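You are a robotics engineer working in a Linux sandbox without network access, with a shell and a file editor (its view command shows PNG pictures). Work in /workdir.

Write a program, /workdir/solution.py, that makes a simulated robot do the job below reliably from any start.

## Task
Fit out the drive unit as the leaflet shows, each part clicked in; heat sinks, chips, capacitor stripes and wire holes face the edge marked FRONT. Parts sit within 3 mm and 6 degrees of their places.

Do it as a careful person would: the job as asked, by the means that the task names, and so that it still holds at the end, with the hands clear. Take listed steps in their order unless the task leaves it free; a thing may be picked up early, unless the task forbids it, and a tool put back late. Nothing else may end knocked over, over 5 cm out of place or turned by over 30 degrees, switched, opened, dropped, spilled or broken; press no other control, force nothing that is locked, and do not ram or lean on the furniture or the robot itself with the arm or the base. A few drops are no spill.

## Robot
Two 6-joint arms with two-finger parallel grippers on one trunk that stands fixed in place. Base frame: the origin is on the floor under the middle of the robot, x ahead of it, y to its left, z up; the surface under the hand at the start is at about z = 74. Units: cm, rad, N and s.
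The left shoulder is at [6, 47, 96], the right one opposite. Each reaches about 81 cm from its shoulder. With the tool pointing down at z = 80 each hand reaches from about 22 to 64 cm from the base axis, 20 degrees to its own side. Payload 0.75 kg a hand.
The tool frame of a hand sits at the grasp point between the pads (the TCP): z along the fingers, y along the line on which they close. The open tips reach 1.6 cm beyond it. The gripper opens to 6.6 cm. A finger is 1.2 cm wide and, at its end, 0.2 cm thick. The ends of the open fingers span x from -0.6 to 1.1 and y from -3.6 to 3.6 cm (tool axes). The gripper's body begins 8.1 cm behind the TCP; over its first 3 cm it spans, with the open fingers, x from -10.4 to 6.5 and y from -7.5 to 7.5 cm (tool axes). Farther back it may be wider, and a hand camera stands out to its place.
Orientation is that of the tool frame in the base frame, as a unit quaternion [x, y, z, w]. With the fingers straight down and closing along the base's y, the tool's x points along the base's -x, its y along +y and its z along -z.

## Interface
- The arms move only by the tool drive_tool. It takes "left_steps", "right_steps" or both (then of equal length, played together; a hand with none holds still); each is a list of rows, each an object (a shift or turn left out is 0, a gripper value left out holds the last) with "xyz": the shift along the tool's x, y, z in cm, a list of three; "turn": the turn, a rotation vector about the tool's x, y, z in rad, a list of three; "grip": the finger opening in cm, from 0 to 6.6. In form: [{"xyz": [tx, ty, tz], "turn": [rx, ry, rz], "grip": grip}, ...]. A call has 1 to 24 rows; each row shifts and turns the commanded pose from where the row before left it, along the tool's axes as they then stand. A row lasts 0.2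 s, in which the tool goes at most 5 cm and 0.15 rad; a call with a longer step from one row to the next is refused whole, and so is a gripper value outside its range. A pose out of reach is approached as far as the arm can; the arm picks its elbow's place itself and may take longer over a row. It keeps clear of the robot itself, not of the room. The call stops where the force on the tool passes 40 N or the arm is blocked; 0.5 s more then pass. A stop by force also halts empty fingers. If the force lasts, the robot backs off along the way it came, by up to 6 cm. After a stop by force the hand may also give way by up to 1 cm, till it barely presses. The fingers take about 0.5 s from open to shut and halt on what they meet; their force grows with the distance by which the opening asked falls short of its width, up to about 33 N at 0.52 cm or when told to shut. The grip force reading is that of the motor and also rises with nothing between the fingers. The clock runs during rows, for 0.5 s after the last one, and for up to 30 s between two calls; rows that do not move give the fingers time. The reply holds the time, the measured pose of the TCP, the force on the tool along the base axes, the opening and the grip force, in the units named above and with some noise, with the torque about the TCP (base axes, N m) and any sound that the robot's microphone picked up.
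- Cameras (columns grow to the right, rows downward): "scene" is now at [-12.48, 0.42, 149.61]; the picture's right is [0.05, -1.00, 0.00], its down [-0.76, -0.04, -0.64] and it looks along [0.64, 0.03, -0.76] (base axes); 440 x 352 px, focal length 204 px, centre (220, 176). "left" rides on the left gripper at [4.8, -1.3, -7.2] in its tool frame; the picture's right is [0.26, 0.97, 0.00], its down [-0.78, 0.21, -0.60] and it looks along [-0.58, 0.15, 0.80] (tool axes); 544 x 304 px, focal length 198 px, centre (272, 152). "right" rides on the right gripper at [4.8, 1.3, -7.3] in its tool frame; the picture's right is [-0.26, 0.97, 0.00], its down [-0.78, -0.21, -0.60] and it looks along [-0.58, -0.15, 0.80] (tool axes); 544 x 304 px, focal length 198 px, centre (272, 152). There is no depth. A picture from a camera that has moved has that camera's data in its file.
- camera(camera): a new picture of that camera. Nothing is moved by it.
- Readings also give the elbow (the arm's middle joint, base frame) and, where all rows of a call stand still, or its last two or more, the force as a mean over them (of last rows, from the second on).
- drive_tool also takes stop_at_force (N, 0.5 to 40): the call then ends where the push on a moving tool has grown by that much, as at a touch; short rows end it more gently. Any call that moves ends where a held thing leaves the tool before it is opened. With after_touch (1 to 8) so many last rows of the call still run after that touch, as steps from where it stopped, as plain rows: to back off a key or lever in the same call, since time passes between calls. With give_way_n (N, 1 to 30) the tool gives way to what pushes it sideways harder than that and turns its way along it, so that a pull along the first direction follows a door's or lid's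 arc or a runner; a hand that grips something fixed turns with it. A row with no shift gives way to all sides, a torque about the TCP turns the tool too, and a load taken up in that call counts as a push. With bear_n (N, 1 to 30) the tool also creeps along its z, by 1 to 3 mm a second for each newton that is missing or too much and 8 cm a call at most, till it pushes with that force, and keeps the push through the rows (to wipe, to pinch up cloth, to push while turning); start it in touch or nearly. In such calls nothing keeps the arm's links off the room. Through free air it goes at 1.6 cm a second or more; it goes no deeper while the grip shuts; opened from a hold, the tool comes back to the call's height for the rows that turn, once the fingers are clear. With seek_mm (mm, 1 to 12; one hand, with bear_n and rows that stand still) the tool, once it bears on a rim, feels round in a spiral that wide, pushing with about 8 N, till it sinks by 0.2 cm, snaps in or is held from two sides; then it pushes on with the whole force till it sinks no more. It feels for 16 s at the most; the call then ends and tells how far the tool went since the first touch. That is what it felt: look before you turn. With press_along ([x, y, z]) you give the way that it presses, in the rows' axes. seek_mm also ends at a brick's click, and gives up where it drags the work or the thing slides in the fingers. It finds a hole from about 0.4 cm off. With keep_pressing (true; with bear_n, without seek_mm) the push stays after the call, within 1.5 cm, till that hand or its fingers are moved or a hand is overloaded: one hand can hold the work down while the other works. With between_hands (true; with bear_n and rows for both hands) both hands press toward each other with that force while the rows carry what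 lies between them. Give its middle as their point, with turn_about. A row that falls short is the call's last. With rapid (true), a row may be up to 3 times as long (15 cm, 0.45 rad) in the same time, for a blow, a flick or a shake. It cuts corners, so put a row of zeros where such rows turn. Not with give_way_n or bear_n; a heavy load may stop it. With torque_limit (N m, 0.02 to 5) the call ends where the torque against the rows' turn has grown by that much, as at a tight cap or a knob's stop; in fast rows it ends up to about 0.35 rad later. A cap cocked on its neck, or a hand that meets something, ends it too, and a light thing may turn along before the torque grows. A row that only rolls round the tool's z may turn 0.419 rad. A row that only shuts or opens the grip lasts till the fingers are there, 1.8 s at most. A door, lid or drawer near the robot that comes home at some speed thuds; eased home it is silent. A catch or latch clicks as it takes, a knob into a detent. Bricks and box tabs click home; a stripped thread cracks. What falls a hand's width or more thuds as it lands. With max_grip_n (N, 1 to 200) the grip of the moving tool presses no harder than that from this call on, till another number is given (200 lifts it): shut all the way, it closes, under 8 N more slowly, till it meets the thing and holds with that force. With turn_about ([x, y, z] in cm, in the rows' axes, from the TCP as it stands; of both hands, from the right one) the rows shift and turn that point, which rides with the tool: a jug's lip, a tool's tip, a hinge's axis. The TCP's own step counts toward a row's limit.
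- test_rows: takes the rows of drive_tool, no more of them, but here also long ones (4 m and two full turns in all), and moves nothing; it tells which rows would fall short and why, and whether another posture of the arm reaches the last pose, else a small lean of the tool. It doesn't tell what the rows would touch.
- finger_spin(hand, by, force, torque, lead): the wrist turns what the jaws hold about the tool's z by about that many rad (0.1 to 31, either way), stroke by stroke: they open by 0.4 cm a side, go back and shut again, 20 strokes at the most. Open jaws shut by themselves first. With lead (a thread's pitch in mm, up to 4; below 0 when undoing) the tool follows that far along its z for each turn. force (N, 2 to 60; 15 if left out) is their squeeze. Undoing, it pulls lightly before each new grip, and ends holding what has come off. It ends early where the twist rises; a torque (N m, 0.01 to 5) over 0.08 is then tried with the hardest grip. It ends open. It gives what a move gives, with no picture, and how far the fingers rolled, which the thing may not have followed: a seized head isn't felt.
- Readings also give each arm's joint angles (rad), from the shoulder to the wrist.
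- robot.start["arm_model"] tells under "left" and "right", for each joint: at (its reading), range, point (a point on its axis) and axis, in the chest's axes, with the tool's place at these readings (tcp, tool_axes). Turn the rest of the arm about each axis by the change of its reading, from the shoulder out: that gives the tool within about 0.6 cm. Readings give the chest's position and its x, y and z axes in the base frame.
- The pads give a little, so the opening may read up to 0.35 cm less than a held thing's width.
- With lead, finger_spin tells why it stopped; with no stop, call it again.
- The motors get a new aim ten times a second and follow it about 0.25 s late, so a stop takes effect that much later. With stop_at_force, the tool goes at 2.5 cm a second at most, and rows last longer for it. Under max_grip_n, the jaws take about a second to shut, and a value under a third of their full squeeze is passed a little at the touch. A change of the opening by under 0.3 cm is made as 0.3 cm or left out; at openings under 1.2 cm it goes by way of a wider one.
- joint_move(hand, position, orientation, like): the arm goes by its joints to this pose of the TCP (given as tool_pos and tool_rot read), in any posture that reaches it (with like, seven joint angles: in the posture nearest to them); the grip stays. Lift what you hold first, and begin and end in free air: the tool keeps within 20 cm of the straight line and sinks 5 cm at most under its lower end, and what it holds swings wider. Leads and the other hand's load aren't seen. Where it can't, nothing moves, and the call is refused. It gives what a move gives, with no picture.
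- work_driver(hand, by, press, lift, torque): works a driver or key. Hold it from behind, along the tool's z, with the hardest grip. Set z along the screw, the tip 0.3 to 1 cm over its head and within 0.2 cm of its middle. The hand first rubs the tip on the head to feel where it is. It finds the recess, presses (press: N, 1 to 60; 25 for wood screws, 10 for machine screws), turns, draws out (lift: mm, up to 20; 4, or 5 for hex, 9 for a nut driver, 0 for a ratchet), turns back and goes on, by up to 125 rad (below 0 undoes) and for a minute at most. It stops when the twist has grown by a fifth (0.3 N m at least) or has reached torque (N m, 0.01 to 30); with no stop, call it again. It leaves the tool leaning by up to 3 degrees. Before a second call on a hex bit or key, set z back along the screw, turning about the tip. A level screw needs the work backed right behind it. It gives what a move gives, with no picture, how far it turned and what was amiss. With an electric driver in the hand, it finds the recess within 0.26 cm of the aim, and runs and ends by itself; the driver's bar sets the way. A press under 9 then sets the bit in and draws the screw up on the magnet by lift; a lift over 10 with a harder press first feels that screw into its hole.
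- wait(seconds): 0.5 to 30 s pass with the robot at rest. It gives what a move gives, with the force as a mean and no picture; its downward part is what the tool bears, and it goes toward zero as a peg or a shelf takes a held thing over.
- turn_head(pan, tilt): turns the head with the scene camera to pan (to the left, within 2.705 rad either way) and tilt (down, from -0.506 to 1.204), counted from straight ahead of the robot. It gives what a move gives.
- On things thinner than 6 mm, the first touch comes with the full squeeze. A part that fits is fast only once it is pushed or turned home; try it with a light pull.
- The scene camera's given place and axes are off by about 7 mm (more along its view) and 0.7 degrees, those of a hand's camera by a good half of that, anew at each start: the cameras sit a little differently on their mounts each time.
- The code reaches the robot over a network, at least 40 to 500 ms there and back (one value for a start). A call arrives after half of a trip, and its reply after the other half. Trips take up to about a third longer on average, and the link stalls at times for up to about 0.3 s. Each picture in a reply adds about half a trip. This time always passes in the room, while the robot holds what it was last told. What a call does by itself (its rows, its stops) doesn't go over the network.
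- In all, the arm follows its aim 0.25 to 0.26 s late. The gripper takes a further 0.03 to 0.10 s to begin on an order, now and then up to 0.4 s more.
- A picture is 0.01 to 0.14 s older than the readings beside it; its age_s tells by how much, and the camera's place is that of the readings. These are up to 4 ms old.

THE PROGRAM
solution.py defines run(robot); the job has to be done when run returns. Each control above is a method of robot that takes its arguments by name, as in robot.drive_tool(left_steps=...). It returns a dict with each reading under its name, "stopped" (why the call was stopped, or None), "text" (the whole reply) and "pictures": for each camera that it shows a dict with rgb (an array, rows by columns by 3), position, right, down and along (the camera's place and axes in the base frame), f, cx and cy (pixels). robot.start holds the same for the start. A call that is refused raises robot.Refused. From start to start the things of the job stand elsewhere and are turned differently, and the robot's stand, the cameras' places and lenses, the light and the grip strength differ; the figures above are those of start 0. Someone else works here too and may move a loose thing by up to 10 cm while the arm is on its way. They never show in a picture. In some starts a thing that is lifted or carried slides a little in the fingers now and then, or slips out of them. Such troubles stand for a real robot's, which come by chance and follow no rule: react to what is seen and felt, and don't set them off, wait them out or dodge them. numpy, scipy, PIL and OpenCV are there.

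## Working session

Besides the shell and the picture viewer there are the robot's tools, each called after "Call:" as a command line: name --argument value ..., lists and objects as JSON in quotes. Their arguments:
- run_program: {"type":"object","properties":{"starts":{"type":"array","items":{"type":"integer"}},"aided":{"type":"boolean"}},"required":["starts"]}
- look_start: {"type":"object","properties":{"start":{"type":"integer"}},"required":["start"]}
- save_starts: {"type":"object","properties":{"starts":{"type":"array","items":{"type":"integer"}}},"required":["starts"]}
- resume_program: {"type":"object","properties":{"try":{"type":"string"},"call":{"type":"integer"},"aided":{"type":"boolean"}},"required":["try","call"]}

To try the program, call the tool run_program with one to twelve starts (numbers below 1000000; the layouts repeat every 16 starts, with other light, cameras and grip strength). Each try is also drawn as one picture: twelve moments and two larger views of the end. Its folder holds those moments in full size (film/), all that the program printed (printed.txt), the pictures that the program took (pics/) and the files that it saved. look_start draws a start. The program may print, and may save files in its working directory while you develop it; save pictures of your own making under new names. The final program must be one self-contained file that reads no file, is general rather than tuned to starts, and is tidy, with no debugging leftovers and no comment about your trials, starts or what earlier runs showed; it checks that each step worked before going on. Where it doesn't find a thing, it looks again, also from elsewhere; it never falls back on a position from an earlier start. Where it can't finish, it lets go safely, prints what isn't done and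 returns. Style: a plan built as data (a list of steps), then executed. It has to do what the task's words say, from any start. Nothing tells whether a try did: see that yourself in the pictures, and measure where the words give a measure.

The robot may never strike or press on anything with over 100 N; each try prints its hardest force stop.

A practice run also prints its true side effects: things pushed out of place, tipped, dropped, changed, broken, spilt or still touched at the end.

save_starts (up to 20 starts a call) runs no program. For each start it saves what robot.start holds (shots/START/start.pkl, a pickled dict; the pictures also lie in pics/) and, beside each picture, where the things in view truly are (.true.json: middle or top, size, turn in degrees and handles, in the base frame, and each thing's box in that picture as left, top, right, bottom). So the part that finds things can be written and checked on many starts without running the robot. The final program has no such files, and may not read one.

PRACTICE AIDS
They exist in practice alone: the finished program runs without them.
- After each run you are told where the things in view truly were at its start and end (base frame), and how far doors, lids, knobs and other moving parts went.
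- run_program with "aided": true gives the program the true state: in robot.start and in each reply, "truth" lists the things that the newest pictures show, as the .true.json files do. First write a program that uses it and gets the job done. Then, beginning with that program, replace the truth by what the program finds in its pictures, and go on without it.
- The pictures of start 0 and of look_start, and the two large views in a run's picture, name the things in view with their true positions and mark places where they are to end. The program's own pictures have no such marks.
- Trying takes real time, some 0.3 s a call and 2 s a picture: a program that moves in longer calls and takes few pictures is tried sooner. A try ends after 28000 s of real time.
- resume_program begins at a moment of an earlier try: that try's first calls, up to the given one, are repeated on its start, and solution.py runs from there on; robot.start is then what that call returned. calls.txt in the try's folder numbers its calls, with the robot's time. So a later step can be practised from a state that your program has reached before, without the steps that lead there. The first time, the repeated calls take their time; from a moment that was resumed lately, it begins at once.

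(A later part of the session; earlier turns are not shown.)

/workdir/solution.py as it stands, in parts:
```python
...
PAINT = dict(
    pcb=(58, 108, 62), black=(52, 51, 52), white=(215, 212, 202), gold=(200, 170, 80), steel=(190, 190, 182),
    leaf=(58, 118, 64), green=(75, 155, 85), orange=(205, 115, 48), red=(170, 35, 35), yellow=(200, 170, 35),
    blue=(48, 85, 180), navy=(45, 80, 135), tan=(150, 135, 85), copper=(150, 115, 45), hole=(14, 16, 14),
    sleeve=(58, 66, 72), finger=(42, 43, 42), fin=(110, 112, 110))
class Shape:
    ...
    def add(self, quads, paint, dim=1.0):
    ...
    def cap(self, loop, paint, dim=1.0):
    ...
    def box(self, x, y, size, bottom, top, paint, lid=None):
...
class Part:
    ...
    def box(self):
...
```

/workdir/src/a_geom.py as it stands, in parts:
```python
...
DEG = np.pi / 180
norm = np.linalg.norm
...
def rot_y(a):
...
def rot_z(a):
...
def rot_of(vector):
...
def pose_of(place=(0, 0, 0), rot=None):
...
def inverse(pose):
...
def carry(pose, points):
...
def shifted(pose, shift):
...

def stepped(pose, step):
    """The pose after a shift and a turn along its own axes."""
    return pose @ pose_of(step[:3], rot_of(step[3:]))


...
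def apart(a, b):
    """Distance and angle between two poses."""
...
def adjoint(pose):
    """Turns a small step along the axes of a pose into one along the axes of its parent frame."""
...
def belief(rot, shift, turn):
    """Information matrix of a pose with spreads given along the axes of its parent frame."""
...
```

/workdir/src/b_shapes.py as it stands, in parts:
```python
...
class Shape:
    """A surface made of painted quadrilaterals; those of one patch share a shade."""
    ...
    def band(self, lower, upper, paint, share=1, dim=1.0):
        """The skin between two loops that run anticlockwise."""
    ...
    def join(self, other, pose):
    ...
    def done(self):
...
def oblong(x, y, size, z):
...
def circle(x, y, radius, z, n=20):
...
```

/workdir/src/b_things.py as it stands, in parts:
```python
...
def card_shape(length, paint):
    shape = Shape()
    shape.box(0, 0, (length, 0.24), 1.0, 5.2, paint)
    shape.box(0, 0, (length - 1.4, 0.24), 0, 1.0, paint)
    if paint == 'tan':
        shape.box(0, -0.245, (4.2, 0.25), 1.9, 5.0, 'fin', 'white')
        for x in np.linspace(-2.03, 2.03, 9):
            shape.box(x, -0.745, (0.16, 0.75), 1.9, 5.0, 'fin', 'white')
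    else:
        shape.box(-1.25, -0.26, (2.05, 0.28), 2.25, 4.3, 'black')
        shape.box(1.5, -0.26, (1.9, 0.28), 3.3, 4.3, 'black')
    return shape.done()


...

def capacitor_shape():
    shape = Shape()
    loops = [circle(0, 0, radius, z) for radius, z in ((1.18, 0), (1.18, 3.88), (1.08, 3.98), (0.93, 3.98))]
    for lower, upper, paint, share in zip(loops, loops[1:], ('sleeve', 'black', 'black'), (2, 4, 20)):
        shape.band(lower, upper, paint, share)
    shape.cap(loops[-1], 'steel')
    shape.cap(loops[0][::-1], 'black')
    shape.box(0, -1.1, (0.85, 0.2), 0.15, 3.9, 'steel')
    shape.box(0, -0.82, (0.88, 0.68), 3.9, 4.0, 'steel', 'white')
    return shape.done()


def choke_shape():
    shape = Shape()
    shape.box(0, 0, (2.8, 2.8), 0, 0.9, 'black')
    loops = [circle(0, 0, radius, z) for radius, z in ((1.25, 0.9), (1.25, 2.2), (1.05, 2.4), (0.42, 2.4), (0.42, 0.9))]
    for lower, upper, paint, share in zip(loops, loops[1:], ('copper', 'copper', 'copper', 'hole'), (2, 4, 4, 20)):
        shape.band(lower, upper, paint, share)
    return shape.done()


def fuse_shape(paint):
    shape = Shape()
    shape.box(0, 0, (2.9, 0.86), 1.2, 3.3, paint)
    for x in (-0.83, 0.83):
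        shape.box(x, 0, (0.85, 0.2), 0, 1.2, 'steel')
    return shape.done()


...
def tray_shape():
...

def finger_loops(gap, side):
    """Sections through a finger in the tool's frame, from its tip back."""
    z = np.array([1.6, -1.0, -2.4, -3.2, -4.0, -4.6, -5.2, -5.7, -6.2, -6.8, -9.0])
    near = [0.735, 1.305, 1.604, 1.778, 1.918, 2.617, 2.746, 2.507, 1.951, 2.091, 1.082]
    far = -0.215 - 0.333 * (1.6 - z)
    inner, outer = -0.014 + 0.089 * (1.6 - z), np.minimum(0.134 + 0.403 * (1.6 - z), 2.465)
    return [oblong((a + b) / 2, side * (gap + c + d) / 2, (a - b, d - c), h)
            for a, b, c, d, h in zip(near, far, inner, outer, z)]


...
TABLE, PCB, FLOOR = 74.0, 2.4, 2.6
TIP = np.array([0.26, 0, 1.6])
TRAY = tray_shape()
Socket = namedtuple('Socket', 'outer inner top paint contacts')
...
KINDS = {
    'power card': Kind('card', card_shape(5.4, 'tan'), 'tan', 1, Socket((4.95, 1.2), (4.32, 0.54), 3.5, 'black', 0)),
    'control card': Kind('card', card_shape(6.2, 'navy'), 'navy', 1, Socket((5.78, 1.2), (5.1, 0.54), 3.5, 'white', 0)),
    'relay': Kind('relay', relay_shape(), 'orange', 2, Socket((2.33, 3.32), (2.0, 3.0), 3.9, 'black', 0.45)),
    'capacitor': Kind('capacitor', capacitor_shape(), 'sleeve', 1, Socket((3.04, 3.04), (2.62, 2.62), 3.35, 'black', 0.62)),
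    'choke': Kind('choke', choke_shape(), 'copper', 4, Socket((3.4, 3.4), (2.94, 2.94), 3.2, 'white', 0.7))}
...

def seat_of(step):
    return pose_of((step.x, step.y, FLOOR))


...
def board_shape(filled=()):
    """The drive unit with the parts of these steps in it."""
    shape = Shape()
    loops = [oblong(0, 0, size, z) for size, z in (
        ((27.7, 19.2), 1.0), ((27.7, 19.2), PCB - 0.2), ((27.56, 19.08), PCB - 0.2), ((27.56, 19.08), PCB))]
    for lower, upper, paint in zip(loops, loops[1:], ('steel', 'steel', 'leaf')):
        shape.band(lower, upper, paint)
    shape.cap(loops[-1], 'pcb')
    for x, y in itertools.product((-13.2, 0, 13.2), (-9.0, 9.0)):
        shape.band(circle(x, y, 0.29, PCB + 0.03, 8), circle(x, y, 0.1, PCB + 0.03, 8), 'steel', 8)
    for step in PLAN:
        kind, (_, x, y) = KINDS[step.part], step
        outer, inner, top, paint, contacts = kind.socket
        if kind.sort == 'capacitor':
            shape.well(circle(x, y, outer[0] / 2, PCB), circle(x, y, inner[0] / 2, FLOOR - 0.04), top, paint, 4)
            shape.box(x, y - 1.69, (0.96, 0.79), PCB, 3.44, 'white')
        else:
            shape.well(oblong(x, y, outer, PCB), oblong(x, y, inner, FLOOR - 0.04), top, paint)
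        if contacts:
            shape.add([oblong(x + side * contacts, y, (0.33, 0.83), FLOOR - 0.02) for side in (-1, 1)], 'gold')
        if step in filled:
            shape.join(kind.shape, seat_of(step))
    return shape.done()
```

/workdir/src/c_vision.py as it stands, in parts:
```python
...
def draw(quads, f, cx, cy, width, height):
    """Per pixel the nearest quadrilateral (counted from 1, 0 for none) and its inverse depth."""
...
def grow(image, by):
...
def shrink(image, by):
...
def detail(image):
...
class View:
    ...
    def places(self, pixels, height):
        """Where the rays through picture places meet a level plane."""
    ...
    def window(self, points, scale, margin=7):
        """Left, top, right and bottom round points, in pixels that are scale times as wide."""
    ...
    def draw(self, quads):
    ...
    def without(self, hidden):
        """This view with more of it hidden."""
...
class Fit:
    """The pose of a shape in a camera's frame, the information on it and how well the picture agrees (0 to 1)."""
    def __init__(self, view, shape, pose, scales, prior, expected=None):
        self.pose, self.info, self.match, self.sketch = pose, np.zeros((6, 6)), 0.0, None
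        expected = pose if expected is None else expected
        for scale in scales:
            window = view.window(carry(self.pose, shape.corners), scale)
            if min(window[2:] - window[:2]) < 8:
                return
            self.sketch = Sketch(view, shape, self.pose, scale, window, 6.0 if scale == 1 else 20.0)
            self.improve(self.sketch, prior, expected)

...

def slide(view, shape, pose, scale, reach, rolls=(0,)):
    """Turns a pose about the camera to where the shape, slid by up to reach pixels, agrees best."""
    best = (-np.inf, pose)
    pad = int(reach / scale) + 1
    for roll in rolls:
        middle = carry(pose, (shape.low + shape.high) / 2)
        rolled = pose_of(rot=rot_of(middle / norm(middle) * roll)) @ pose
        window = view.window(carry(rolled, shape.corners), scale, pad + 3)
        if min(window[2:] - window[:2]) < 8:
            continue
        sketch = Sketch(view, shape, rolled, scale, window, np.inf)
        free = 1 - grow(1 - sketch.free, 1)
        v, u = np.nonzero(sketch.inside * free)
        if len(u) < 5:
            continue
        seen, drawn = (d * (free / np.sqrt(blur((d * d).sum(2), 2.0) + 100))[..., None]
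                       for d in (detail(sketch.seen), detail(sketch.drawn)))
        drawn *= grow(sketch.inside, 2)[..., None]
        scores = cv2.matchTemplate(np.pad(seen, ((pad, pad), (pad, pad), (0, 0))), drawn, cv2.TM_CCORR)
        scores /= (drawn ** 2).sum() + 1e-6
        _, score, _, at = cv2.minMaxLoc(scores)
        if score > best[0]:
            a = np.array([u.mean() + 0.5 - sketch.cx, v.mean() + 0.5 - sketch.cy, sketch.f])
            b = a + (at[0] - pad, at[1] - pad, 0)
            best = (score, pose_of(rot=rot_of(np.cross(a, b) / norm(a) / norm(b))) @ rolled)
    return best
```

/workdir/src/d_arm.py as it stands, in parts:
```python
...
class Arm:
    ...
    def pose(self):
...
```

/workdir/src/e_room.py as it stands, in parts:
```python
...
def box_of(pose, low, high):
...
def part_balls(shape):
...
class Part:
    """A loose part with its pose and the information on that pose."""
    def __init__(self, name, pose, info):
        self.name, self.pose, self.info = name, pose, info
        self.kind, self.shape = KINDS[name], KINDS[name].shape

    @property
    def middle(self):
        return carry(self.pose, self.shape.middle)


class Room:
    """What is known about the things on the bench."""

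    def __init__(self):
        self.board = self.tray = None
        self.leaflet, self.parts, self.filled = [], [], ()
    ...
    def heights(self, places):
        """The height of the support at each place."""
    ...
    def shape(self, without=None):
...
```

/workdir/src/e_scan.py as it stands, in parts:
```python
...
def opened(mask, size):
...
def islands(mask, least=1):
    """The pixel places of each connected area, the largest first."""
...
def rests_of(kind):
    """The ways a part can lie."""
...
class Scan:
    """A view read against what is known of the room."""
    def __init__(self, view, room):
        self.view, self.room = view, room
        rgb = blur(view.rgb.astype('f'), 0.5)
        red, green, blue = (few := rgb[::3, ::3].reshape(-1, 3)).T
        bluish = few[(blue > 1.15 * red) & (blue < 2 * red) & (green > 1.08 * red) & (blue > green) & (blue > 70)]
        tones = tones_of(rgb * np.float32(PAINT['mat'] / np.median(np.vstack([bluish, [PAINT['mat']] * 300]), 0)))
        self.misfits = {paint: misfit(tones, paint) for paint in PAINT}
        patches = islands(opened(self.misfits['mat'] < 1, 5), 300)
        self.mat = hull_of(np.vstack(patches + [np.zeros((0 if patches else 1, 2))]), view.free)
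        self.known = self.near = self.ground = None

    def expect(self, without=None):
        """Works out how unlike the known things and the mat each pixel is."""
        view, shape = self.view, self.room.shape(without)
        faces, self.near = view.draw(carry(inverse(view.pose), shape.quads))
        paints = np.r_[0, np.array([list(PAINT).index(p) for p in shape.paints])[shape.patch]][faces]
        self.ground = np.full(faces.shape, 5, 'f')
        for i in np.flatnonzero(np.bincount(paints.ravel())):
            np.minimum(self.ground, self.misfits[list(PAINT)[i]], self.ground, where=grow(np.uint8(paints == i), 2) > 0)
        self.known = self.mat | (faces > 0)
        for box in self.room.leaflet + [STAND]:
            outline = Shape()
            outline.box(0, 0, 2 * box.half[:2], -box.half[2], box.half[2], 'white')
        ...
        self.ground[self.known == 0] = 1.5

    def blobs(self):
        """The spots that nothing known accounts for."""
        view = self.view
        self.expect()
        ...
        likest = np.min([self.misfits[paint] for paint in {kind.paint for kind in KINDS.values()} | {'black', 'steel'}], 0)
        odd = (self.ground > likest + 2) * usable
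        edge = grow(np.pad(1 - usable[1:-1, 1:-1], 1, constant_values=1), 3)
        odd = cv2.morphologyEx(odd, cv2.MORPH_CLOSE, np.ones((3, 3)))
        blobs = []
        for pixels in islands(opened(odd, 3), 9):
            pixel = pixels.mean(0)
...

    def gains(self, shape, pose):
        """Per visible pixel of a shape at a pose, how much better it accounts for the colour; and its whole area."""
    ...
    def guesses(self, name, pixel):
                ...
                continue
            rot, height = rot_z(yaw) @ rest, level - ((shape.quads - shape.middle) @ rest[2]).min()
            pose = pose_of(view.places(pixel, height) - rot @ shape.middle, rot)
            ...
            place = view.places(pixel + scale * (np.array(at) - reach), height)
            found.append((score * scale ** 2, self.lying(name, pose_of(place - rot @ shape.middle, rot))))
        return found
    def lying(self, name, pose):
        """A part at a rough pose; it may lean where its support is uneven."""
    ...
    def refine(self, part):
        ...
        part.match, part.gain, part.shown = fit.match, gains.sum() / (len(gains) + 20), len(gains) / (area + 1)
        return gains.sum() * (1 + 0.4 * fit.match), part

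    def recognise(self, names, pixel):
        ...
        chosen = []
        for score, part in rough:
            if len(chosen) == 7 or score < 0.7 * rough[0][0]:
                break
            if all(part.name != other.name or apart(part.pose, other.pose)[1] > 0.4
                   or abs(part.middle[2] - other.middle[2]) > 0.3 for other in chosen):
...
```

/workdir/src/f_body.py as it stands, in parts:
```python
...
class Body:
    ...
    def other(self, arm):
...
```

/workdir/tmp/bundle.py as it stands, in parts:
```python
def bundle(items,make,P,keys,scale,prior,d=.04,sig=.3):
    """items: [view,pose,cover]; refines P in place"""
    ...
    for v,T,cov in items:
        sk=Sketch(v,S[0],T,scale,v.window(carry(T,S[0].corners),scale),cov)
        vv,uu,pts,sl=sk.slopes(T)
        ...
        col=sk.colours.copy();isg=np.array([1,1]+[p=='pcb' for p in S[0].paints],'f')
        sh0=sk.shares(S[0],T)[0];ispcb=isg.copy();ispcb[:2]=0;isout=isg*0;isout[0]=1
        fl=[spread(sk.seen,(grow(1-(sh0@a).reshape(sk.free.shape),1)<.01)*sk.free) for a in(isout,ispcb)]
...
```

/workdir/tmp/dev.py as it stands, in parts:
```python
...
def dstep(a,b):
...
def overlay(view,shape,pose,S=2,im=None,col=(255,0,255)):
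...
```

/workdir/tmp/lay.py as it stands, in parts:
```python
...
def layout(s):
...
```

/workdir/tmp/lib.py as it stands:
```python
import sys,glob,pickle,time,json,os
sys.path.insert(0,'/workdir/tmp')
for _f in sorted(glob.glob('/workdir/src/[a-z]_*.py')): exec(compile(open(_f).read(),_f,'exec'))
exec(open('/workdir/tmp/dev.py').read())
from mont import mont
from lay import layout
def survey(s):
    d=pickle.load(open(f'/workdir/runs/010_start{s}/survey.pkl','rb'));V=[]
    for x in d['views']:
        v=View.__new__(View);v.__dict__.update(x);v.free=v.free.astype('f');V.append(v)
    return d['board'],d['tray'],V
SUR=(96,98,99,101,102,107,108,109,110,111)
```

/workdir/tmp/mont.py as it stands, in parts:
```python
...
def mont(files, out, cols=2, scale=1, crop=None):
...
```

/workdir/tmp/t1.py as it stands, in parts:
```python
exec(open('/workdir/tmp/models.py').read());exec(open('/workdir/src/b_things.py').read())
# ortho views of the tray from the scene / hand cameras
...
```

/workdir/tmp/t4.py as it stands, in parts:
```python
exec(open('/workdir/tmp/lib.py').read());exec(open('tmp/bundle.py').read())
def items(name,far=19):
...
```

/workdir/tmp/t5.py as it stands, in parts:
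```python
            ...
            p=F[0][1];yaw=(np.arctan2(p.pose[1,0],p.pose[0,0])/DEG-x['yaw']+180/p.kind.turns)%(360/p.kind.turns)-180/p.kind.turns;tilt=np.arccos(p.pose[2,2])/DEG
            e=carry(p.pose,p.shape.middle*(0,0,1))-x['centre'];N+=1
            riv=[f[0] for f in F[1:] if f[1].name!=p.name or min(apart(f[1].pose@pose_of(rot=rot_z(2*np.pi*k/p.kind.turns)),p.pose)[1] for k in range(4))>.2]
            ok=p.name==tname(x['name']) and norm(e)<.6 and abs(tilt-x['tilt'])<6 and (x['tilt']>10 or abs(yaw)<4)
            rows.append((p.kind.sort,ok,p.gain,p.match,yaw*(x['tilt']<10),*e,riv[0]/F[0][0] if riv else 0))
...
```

```bash
cd /workdir && python3 - <<'E'
def sub(p,*pairs):
    s=open(p).read()
    for a,b in pairs:
        assert a in s,(p,a)
        s=s.replace(a,b)
    open(p,'w').write(s)
open('tmp/sub.py','w').write('''def sub(p,*pairs):
    s=open('/workdir/'+p).read()
    for a,b in pairs:
        assert a in s,(p,a)
        s=s.replace(a,b)
    open('/workdir/'+p,'w').write(s)
''')
sub('tmp/bundle.py',(',scale),cov)',',scale))'),('[1,1]+','[1]+'),('ispcb[:2]','ispcb[:1]'))
sub('src/c_vision.py',('''        self.pose, self.info, self.match, self.sketch = pose, np.zeros((6, 6)), 0.0, None
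''','''        self.pose, self.info, self.match, self.sketch = pose, np.zeros((6, 6)), 0.0, None
'''),('''

def slide(''','''
    def evidence(self):
        """How much of the picture's fine detail the shape accounts for."""
        if self.sketch is None:
            return 0.0
        seen = detail(self.sketch.seen)
        plain, rest = (np.log(40 + (d * d).sum(2)) for d in (seen, seen - self.sketch.model))
        return float(((plain - rest) * (grow(self.sketch.inside, 3) > 0) * (1 - grow(1 - self.sketch.free, 2))).sum())


def slide('''))
sub('src/b_things.py',("('steel', 'steel', 'leaf')","('fin', 'steel', 'leaf')"))
sub('src/e_room.py',("        shape = Shape()\n        shape.join(board_shape(self.filled), self.board)\n","""        shape = Shape()
        shape.band(*(carry(self.board, oblong(0, 0, size, z)) for size, z in (((28.5, 20), 0), ((27.7, 19.2), 1))), 'fin')
        shape.join(board_shape(self.filled), self.board)
"""))
sub('src/e_scan.py',("for paint in PAINT}\n","for paint in PAINT}\n        self.misfits['fin'] = np.min([self.misfits[mirrored] for mirrored in ('fin', 'steel', 'sleeve', 'mat')], 0)\n"),
("return gains.sum() * (1 + 0.4 * fit.match), part","part.terms = gains.sum(), fit.evidence()\n        return (gains.sum() + 4 * fit.evidence()) * (1.04 if part.pose[2, 2] > 0.9 else 1), part"),
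("len(chosen) == 7 or score < 0.7","len(chosen) == 10 or score < 0.75"),
("found.append((score * scale ** 2, self.lying(name, pose_of(place - rot @ shape.middle, rot))))","found.append((score * scale ** 2 * (1.1 if rest[2, 2] > 0.9 else 1), name, pose_of(place - rot @ shape.middle, rot)))"),
("for score, part in rough:","for score, name, pose in rough:"),
("            if all(part.name != other.name","            part = self.lying(name, pose)\n            if all(part.name != other.name"))
sub('tmp/t5.py',("p.shape.middle*(0,0,1)","p.shape.middle"),("norm(e)<.6","norm(e)<.8"))
E
python3 tmp/t6.py
```

```text
capacitor 37 {'R': 1.233, 'H': 3.98, 'c': 0.121, 'r': 0.983, 'sw': 0.973, 'sd': 1.173, 's0': 0.136, 'ti': 0.484, 'th': 4.0} 0.9172995734859157 [-0.01  0.03 -0.    0.03 -0.01 -0.16] [0.2  0.24 0.01 0.35 0.48 0.75]
choke 38 {'W': 2.814, 'b': 0.831, 'R': 1.245, 'H': 2.4, 'c': 0.332, 'r': 0.486} 0.6683846806225023 [ 0.01  0.08 -0.   -0.08 -0.03  0.08] [0.31 0.21 0.   0.37 0.44 0.38]
relay 35 {'W': 1.801, 'D': 2.798, 'H': 3.6, 'b': 0.567, 'px': 0.46, 'py': 0.916, 'pw': 0.495, 'pt': 0.006} 0.8648329888071332 [-0.03  0.03 -0.    0.14 -0.12 -0.22] [0.18 0.24 0.01 0.28 0.43 0.53]
```

```bash
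cd /workdir && python3 - <<'E'
exec(open('tmp/sub.py').read())
s=open('src/b_things.py').read();a=s.index('def capacitor_shape');b=s.index('def fuse_shape')
s=s[:a]+'''def capacitor_shape():
    shape = Shape()
    loops = [np.roll(circle(0, 0, radius, z, 16), 5, 0) for radius, z in ((1.23, 0), (1.23, 3.86), (1.12, 3.98), (0.98, 3.98))]
    for lower, upper, paint, share in zip(loops, loops[1:], ('sleeve', 'black', 'black'), (2, 4, 16)):
        shape.band(lower, upper, paint, share)
    shape.paints[0] = 'steel'
    shape.cap(loops[-1], 'steel')
    shape.cap(loops[0][::-1], 'black')
    shape.box(0, -0.84, (0.95, 0.7), 3.9, 4.0, 'steel', 'white')
    return shape.done()


def choke_shape():
    shape = Shape()
    shape.box(0, 0, (2.8, 2.8), 0, 0.85, 'black')
    loops = [circle(0, 0, radius, z) for radius, z in ((1.25, 0.85), (1.25, 2.1), (0.95, 2.4), (0.47, 2.4), (0.47, 0.85))]
    for lower, upper, paint, share in zip(loops, loops[1:], ('copper', 'copper', 'copper', 'hole'), (2, 4, 4, 20)):
        shape.band(lower, upper, paint, share)
    return shape.done()


'''+s[b:];open('src/b_things.py','w').write(s)
E
export OMP_NUM_THREADS=1 OPENBLAS_NUM_THREADS=1
python3 -m cProfile -s tottime tmp/t5.py 96 | grep -A16 tottime | cut -c1-130 & python3 tmp/t5.py 96,101,109; wait
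```

```text
   ncalls  tottime  percall  cumtime  percall filename:lineno(function)
    13380   10.982    0.001   10.982    0.001 {matchTemplate}
    14928    1.765    0.000    5.369    0.000 c_vision.py:10(draw)
   191095    0.835    0.000    0.835    0.000 {method 'reduce' of 'numpy.ufunc' objects}
       78    0.597    0.008   16.870    0.216 e_scan.py:111(guesses)
     1075    0.577    0.001    2.510    0.002 c_vision.py:180(improve)
    32041    0.539    0.000    1.543    0.000 numeric.py:1556(cross)
     5375    0.469    0.000    0.469    0.000 {built-in method scipy.sparse._sparsetools.csr_matvecs}
     3225    0.399    0.000    0.399    0.000 {built-in method scipy.sparse._sparsetools.csc_matvecs}
   207507    0.366    0.000    0.574    0.000 numeric.py:1420(normalize_axis_tuple)
     1075    0.275    0.000    0.697    0.001 c_vision.py:149(slopes)
    27186    0.251    0.000    0.255    0.000 c_vision.py:80(places)
    96123    0.250    0.000    0.897    0.000 numeric.py:1482(moveaxis)
   275193    0.241    0.000    0.241    0.000 {method 'astype' of 'numpy.ndarray' objects}
    23756    0.236    0.000    0.240    0.000 a_geom.py:57(carry)
     1075    0.234    0.000    3.092    0.003 c_vision.py:105(__init__)
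    12706    0.234    0.000    0.234    0.000 {GaussianBlur}
96 10 none ['capacitor'] red fuse
96 17 none ['2-way terminal block', '3-way terminal block', '4-way terminal block', '5-way terminal block'] three-way terminal block
0 96 20 3-way terminal block | three-way terminal block [-0.07  0.44 -0.32] yaw 76.2 tilt 90/0 gain 3.0 match 0.90 [4914. 4777.]
101 23 none ['capacitor'] drive unit
101 23 none ['power card', 'choke'] choke
103 1 63.649059449
block 16 gain 3.2 3.7 match 0.59 0.83 mean [-0.13  0.23  0.11  0.07] sd [0.32 0.22 0.12 0.14] rival [0.94 0.97 0.98]
capacitor 14 gain 2.5 3.3 match 0.89 0.92 mean [-0.1   0.16  0.08  0.04] sd [0.78 0.2  0.1  0.13] rival [0.84 0.84 0.86]
card 29 gain 1.5 2.4 match 0.79 0.91 mean [-0.09  0.11  0.03 -0.08] sd [0.88 0.1  0.15 0.27] rival [0.9  0.91 0.99]
choke 14 gain 2.4 2.9 match 0.6 0.74 mean [ 0.12  0.03 -0.07 -0.06] sd [0.4  0.17 0.21 0.13] rival [0.56 0.57 0.64]
fuse 18 gain 2.9 4.0 match 0.71 0.89 mean [ 0.    0.25 -0.06 -0.19] sd [0.   0.09 0.25 0.13] rival [0.53 0.68 0.74]
relay 11 gain 3.3 3.7 match 0.81 0.88 mean [-0.33  0.21  0.02  0.13] sd [0.39 0.14 0.13 0.17] rival [0.89 0.9  0.91]
```

```bash
cd /workdir && python3 - <<'E'
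exec(open('tmp/sub.py').read())
s=open('src/e_scan.py').read();a=s.index('    def gains(self')
s=s[:a]+'''    def shown(self, part):
        """Row, column and paint of the pixels at which a part is in sight."""
        view, shape, pose = self.view, part.shape, inverse(self.view.pose) @ part.pose
        left, top, right, bottom = view.window(carry(pose, shape.corners), 1, 1)
        faces, near = draw(carry(pose, shape.quads), view.f, view.cx - left, view.cy - top, right - left, bottom - top)
        v, u = np.nonzero((1.02 * near > self.near[top:bottom, left:right]) * view.free[top:bottom, left:right])
        return v + top, u + left, np.array(shape.paints)[shape.patch[faces[v, u] - 1]]

    def lacks(self, part):
        """Whether a part ought to be in plain sight and is not."""
        v, u, paints = self.shown(part)
        there = grow(opened(self.misfits[part.kind.paint] < 3, 2), 2)[v, u][paints == part.kind.paint]
        return len(there) > 250 and there.mean() < 0.2

    def guesses(self, name, pixel):
        """Rough poses of a part near a pixel, each after its score and the name."""
        view, kind = self.view, KINDS[name]
        shape, camera = kind.shape, inverse(view.pose)
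        around = circle(0, 0, 1.2, 0, 6) + view.places(pixel, TABLE + 2)
        levels = set(self.room.heights(around).round(1))
        levels |= {TABLE + 0.4} if TABLE + 1.3 in levels else set()
        size = view.f * norm(shape.high - shape.low) / max(carry(camera, around[0])[2], 6)
        scale = max(1, round(size / 26))
        reach, half = 8, int(0.7 * size / scale) + 1
        paints = sorted(set(shape.paints))
        maps = np.dstack([shrink(cv2.getRectSubPix((self.ground - self.misfits[paint]) * view.free,
                                                   (2 * scale * (half + reach),) * 2, tuple(pixel - 0.5)), scale) for paint in paints])
        windows = np.lib.stride_tricks.sliding_window_view(maps, (2 * half, 2 * half, len(paints)))
        inks = np.vstack([np.zeros(len(paints)), np.array(shape.paints)[shape.patch, None] == paints]).astype('f')
        centre = (np.array([view.cx, view.cy]) - pixel) / scale + half
        lies = [(rot_z(yaw * DEG) @ rest, level - ((shape.quads - shape.middle) @ rest[2]).min())
                for level in levels for rest in rests_of(kind)
                for yaw in range(0, 360 // kind.turns if abs(rest[2, 2]) > 0.5 else 360, 15)]
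        stamps = []
        for rot, height in lies:
            quads = carry(camera @ pose_of(view.places(pixel, height), rot), shape.quads - shape.middle)
            stamps.append(inks[draw(quads, view.f / scale, *centre, 2 * half, 2 * half)[0]].ravel())
        found = []
        for (rot, height), scores in zip(lies, np.array(stamps) @ windows.reshape(-1, len(stamps[0])).T):
            place = view.places(pixel + scale * (np.array(divmod(scores.argmax(), 2 * reach + 1))[::-1] - reach), height)
            score = scores.max() * scale ** 2 * (1.1 if rot[2, 2] > 0.9 else 1)
            found.append((score, name, pose_of(place - rot @ shape.middle, rot)))
        return found

    def lying(self, name, pose):
        """A part at a rough pose; it may lean where its support is uneven."""
        kind = KINDS[name]
        middle = kind.shape.middle
        uneven = np.ptp(self.room.heights(carry(pose, middle + 1.1 * (part_balls(kind.shape)[:, :3] - middle)))) > 0.1
        lean = 0.2 if uneven else 0.008
        if kind.sort == 'card':
            lean = 0.03 if pose[2, 2] > 0.9 else 0.2
        about = adjoint(pose_of(-middle))
        return Part(name, pose, about.T @ belief(pose[:3, :3], (0.6, 0.6, 0.4 if uneven else 0.15), (lean, lean, 0.2)) @ about)

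    def refine(self, part, odds=1.0, reach=0):
        """A part fitted to this view and scored."""
        view, pose = self.view, inverse(self.view.pose) @ part.pose
        near = grow(view.draw(carry(pose, part.shape.quads))[1], 3)
        clear = view.without((near > 0) & (self.near > 1.02 * near))
        start = slide(clear, part.shape, pose, 2, reach)[1] if reach else pose
        fit = Fit(clear, part.shape, start, (2, 2, 1, 1, 1), part.info, pose)
        part = Part(part.name, view.pose @ fit.pose, part.info + fit.info)
        v, u, paints = self.shown(part)
        gain = self.ground[v, u].sum() - sum(self.misfits[paint][v, u] @ (paints == paint) for paint in set(paints))
        part.match, part.gain = fit.match, gain / (len(u) + 30)
        if fit.match > 0.4 and gain > 0.9 * (len(u) + 30):
            part.score = odds * (gain + 4 * fit.evidence()) * (1.04 if part.pose[2, 2] > 0.9 else 1)
        return part

    def recognise(self, names, pixel, earlier=None):
        """The part that lies at a pixel, with the rivals that are nearly as likely; or None."""
        rough = sorted((guess for name in names for guess in self.guesses(name, pixel)), key=lambda guess: -guess[0])
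        chosen = []
        for score, name, pose in rough:
            if len(chosen) == 10 or score <= 0.75 * rough[0][0]:
                break
            part = self.lying(name, pose)
            if not any(part.like(other, 0.4) for other in chosen):
                chosen.append(part)
        found = [self.refine(part, 0.92) for part in chosen]
        for rival in earlier.rivals if earlier else ():
            info = np.linalg.inv(np.linalg.inv(rival.info) + np.diag(np.repeat((0.25, 0.8 * DEG), 3) ** 2))
            found.append(self.refine(Part(rival.name, rival.pose, info), rival.score / earlier.score, 12))
        found.sort(key=lambda part: -part.score)
        if not found or found[0].score <= 0:
            return None
        for part in found:
            if part.score > 0.92 * found[0].score and not any(part.like(other, 0.15) for other in found[0].rivals):
                found[0].rivals.append(part)
        return found[0]

    def slab(self, shape, paints, height, turns):
        """The pose of a large, flat thing of these paints on the mat; or None."""
        view = self.view
        mask = np.uint8(np.min([self.misfits[paint] for paint in paints], 0) < 2.5) * self.mat * (view.free > 0)
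        fits = []
        for pixels in islands(opened(cv2.morphologyEx(mask, cv2.MORPH_CLOSE, np.ones((7, 7))), 11), 400)[:2]:
            middle, _, angle = cv2.minAreaRect(view.places(pixels, TABLE + height)[:, :2].astype('f'))
            for quarter in range(4 // turns):
                pose = inverse(view.pose) @ pose_of((*middle, TABLE), rot_z((angle + 90 * quarter) * DEG))
                start = slide(view, shape, pose, 1, 6, (-0.08, 0, 0.08))[1]
                fits.append(Fit(view, shape, start, (1,) * 4, belief(np.eye(3), (3, 3, 0.1), (0.005, 0.005, 0.2)), pose))
        fit = max(fits, key=Fit.evidence, default=None)
        self.fits = [(round(f.match, 2), round(f.evidence())) for f in fits]
        return level(view.pose @ fit.pose) if fit and fit.match > 0.5 else None

    def leaflet(self):
        """A box round the leaflet, which leans back from the mat, in a list that may be empty."""
        white = cv2.morphologyEx(np.uint8(self.misfits['white'] < 2), cv2.MORPH_CLOSE, np.ones((5, 5))) & self.mat
        for pixels in islands(opened(white, 3), 300)[:1]:
            hull = cv2.approxPolyDP(cv2.convexHull(pixels.astype('f')), 1.5, True)[:, 0]
            edges = np.stack([hull, np.roll(hull, -1, 0)], 1)
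            right, left = self.view.places(edges[np.argmin(edges[:, 1, 0] - edges[:, 0, 0])] + (0, 0.5), TABLE)
            foot = pose_of((left + right) / 2, rot_z(np.arctan2(*(left - right)[1::-1]) - np.pi / 2) @ rot_y(25 * DEG))
            width = max(norm(left - right) / 2 + 0.5, 42.5 - norm(left - right) / 2)
            return [box_of(foot, (-0.3, -width, -3), (20, width, 30))]
        return []


'''
open('src/e_scan.py','w').write(s)
sub('src/a_geom.py',('def stepped(','''def level(pose):
    """The nearest pose that stands flat on the table."""
    return pose_of((*pose[:2, 3], TABLE), rot_z(np.arctan2(pose[1, 0], pose[0, 0])))


def stepped('''))
sub('src/e_scan.py',("level - ((shape","floor - ((shape"),("for level in levels","for floor in levels"))
sub('src/e_room.py',('''KINDS[name].shape

''','''KINDS[name].shape
        self.score, self.rivals = 0.0, []

'''),('''self.shape.middle)


class Room''','''self.shape.middle)

    def like(self, other, angle):
        return (self.name == other.name and abs(self.middle[2] - other.middle[2]) < 0.35
                and min(apart(pose, other.pose)[1] for pose in self.pose @ twins_of(self.kind)) < angle)


class Room'''))
sub('src/b_things.py',('''def seat_of''','''def twins_of(kind):
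    """The turns after which a part is the same as before."""
    return np.array([pose_of(rot=rot_z(2 * np.pi * i / kind.turns)) for i in range(kind.turns)])


def seat_of'''))
E
cat > tmp/t7.py <<'E'
exec(open('/workdir/tmp/lib.py').read())
ims=[]
for s in SUR:
    b,t,V=survey(s);R=Room();v=V[0];t0=time.process_time();sc=Scan(v,R)
    B=sc.slab(board_shape(),('pcb','leaf'),PCB,1);f1=sc.fits
    a,c=(carry(x,PCB*Z)-v.pose[:3,3] for x in(B,b));v.pose=pose_of(v.pose[:3,3],rot_of(np.cross(a,c)/norm(a)/norm(c))@v.pose[:3,:3])
    T=sc.slab(TRAY,('black',),1.3,2);R.board=b;R.tray=T;R.leaflet=sc.leaflet()
    L=[x for u in V for x in u.truth if x['name']=='leaflet'][:1]+[x for x in layout(s%16) if x['name']=='leaflet']
    bx=R.leaflet[0];foot=carry(bx.pose,(-bx.half[0]+.3,0,-bx.half[2]+3))
    print(s,dstep(b,B)[[0,1,5]],sorted(f1)[::-1][:2],dstep(shifted(t,(.3,0,0)),T)[[0,1,5]],sc.fits,bx.half[1],foot[:2],L and (np.array(L[0]['centre'])-(9.65,0,0),L[0]['yaw']+90),round(np.arctan2(bx.pose[1,0],bx.pose[0,0])/DEG),round(time.process_time()-t0,2))
    im=overlay(v,R.shape(),inverse(v.pose))
    for bl in sc.blobs():cv2.circle(im,(bl.pixel*2).astype(int),12,(255,255,0))
    im=(im*(.6+.4*cv2.resize(sc.known,None,fx=2,fy=2))[...,None]).astype('uint8');ims.append(im[230:540,120:780])
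mont(ims,'tmp/a.png',3,.9)
E
python3 tmp/t7.py
```

```text
96 [ 0.99 -0.03 -0.75] [(0.85, 2743), (0.49, 554)] [ -0.55   0.23 179.01] [(0.78, 1448), (0.77, 1108)] 21.79924710774102 [61.51 -7.66] [] 3 0.25
98 [ 0.1  -1.12  0.04] [(0.82, 2436), (0.47, 456)] [ -0.24  -0.03 179.82] [(0.77, 1123), (0.77, 1480)] 22.359309506911725 [ 69.27 -16.1 ] [] 3 0.23
99 [1.12 0.32 0.71] [(0.8, 1984), (0.37, 66)] [  -0.29   -0.26 -179.86] [(0.76, 1003), (0.69, 1202)] 21.502956931808896 [70.  -1.3] [] 5 0.25
101 [-0.54  0.54 -0.06] [(0.82, 2529), (0.39, 310)] [  0.12   0.15 179.78] [(0.68, 862), (0.75, 1347)] 30.45961044036502 [61.43  2.05] (array([67.65, -4.6 , 87.3 ]), 3.0) 1 0.26
102 [ 1.13 -0.76  0.39] [(0.78, 1804), (0.51, 575)] [   0.46   -0.43 -179.61] [(0.64, 879), (0.7, 1050)] 22.0080232047617 [74.16 -4.45] [] 1 0.27
107 [-0.02 -2.29 -0.25] [(0.85, 2525), (0.44, 445)] [   0.3    -0.58 -179.23] [(0.7, 1011), (0.83, 1422)] 25.36577127721795 [64.27  5.48] [] 16 0.29
108 [ 1.62  0.84 -0.1 ] [(0.84, 2701), (0.43, 403)] [ -0.24   0.28 179.54] [(0.67, 918), (0.69, 1440)] 22.048115034299066 [67.09  5.58] [] -1 0.26
109 [-0.56 -0.64 -0.01] [(0.78, 2956), (0.37, 181)] [  0.16   0.37 179.41] [(0.68, 1500), (0.62, 922)] 22.05435782454805 [71.84 -5.27] [] 1 0.28
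110 [-0.49  0.27 -0.21] [(0.79, 2685), (0.38, 137)] [ -0.22   0.4  179.15] [(0.57, 1208), (0.49, 823)] 29.79398557076687 [69.77 -5.04] [] -7 0.26
111 [0.3  2.45 0.6 ] [(0.79, 2209), (0.45, 647)] [ -0.3   -0.09 179.85] [(0.72, 971), (0.74, 1418)] 21.68885860503941 [60.91 -9.44] [] 7 0.28
```

View /workdir/tmp/a.png

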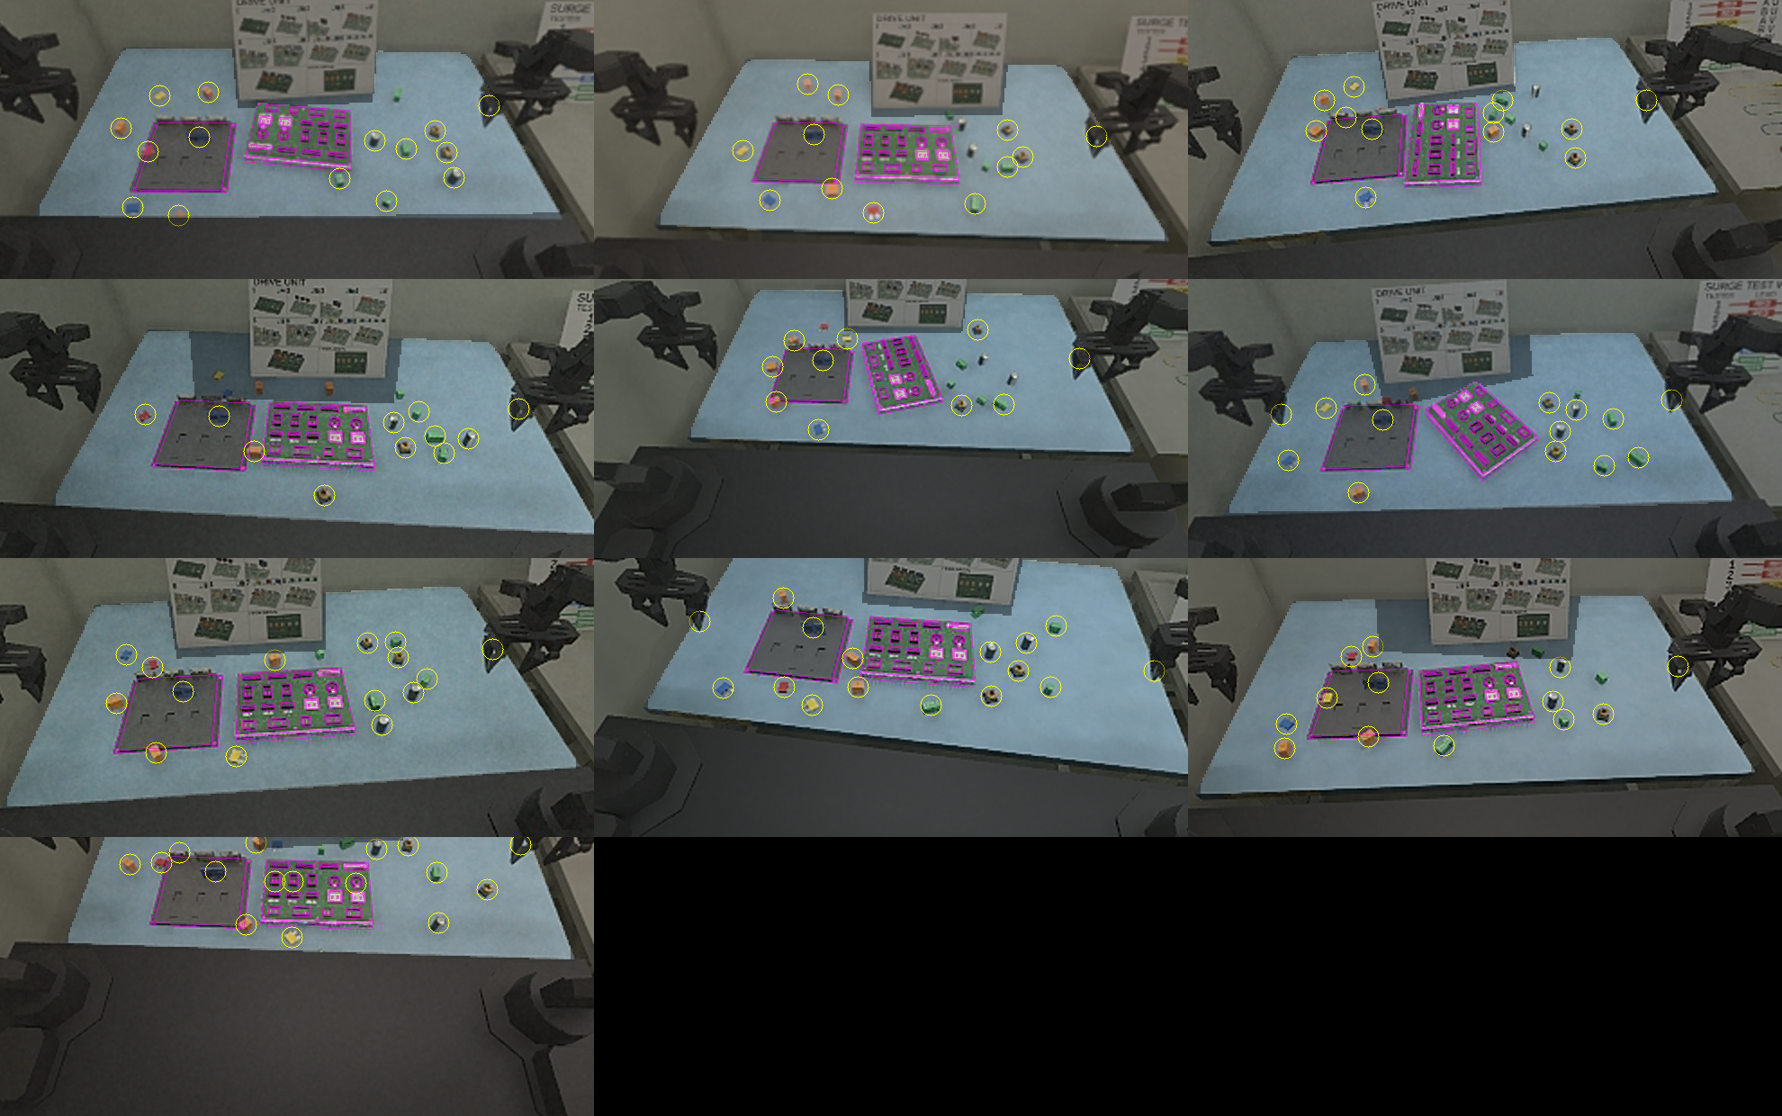

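```bash
cd /workdir && python3 - <<'E'
exec(open('tmp/sub.py').read())
s=open('src/e_scan.py').read();a=s.index('    def leaflet(self')
s=s[:a]+'''    def leaflet(self):
        """A box round the leaflet, which leans back from the mat, in a list that may be empty."""
        view = self.view
        for pixels in islands(opened(self.misfits['white'] < 1.5, 2) & self.mat, 200)[:1]:
            lowest = [(u, pixels[pixels[:, 0] == u, 1].max() + 0.5) for u in np.unique(pixels[:, 0])]
            places = view.places(lowest, TABLE)[:, :2]
            along, through = cv2.fitLine(places.astype('f'), cv2.DIST_L1, 0, 0.01, 0.01).reshape(2, 2)
            edge = places[np.abs((places - through) @ (along[1], -along[0])) < 2]
            foot = pose_of((*(edge[0] + edge[-1]) / 2, TABLE), rot_z(-np.arctan(along[0] / along[1])))
            start = slide(view, LEAFLET, inverse(view.pose) @ foot, 1, 4)[1]
            prior = belief(np.eye(3), (2, 2, 0.05), (0.01, 0.02, 0.1))
            fit = Fit(view, LEAFLET, start, (1,) * 4, prior, inverse(view.pose) @ foot)
            self.dbg = fit.match, dstep(foot, view.pose @ fit.pose)
            foot = level(view.pose @ fit.pose) if fit.match > 0.5 else foot
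            return [box_of(foot @ pose_of(rot=rot_y(0.46)), (-0.3, -21.5, 0), (20, 21.5, 30))]
        return []


'''
open('src/e_scan.py','w').write(s)
sub('src/b_things.py',("def finger_loops","""def leaflet_shape():
    shape = Shape()
    shape.add([[(0, 21, 0), (0, -21, 0), (13.2, -21, 26.5), (13.2, 21, 26.5)]], 'white')
    return shape.done()


def finger_loops"""),("TRAY = tray_shape()","TRAY, LEAFLET = tray_shape(), leaflet_shape()"))
sub('src/e_room.py',("        shape = Shape()\n","        shape = Shape()\n        shape.cap(oblong(50, 0, (200, 300), TABLE), 'mat')\n"))
sub('src/e_scan.py',("(faces > 0)","(paints > 0)"),("def blobs(self):","def blobs(self, afar=False):"),
("        odd = (self.ground > likest + 2) * usable\n","        odd = (self.ground > (3.5 if afar else likest + 2)) * usable\n"),
("        odd = cv2.morphologyEx(odd, cv2.MORPH_CLOSE, np.ones((3, 3)))\n","        odd = opened(odd, 2) if afar else opened(cv2.morphologyEx(odd, cv2.MORPH_CLOSE, np.ones((3, 3))), 3)\n"),
("islands(opened(odd, 3), 9)","islands(odd, 8)"))
sub('tmp/t7.py',("sc.blobs()","sc.blobs(True)"),("-bx.half[2]+3","-bx.half[2]"),("dstep(b,B)[[0,1,5]],sorted(f1)[::-1][:2],dstep(shifted(t,(.3,0,0)),T)[[0,1,5]],sc.fits,bx.half[1]","sc.dbg"))
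E
python3 tmp/t7.py
```

```text
96 (0.5157285332679749, array([ 0.05,  0.8 ,  0.01, -0.07, -1.23, -1.89])) [61.1  -7.74] [] 3 0.27
98 (0.4784182012081146, array([-0.82,  1.05, -0.01, -0.42, -0.71, -4.07])) [ 69.72 -16.38] [] 4 0.24
99 (0.5110872983932495, array([-0.21,  0.51, -0.  ,  0.04, -0.6 , -1.02])) [69.23 -1.33] [] 4 0.25
101 (0.42729541659355164, array([-0.1 ,  1.19,  0.01, -0.1 , -0.58, -0.36])) [68.22 -6.06] (array([67.65, -4.6 , 87.3 ]), 3.0) 3 0.26
102 (0.4299015998840332, array([-1.56,  0.98, -0.01, -0.1 , -0.23,  0.82])) [74.71 -5.52] [] 3 0.26
107 (0.48201683163642883, array([ 0.55,  0.6 ,  0.  , -0.1 ,  0.15, -0.15])) [66.36  9.13] [] 6 0.28
108 (0.4827020466327667, array([-0.27,  0.44, -0.  ,  0.46, -0.91,  0.46])) [67.06  5.32] [] -1 0.28
109 (0.39384013414382935, array([ 0.1 ,  0.86,  0.01, -0.13, -0.2 ,  0.06])) [71.94 -6.06] [] 1 0.29
110 (0.3900488615036011, array([-0.93,  0.96, -0.01,  0.03, -0.11,  0.14])) [ 72.22 -13.57] [] 1 0.28
111 (0.5386775135993958, array([ 0.01,  0.77,  0.  , -0.06, -0.79, -1.59])) [62.31 -9.1 ] [] 2 0.27
```

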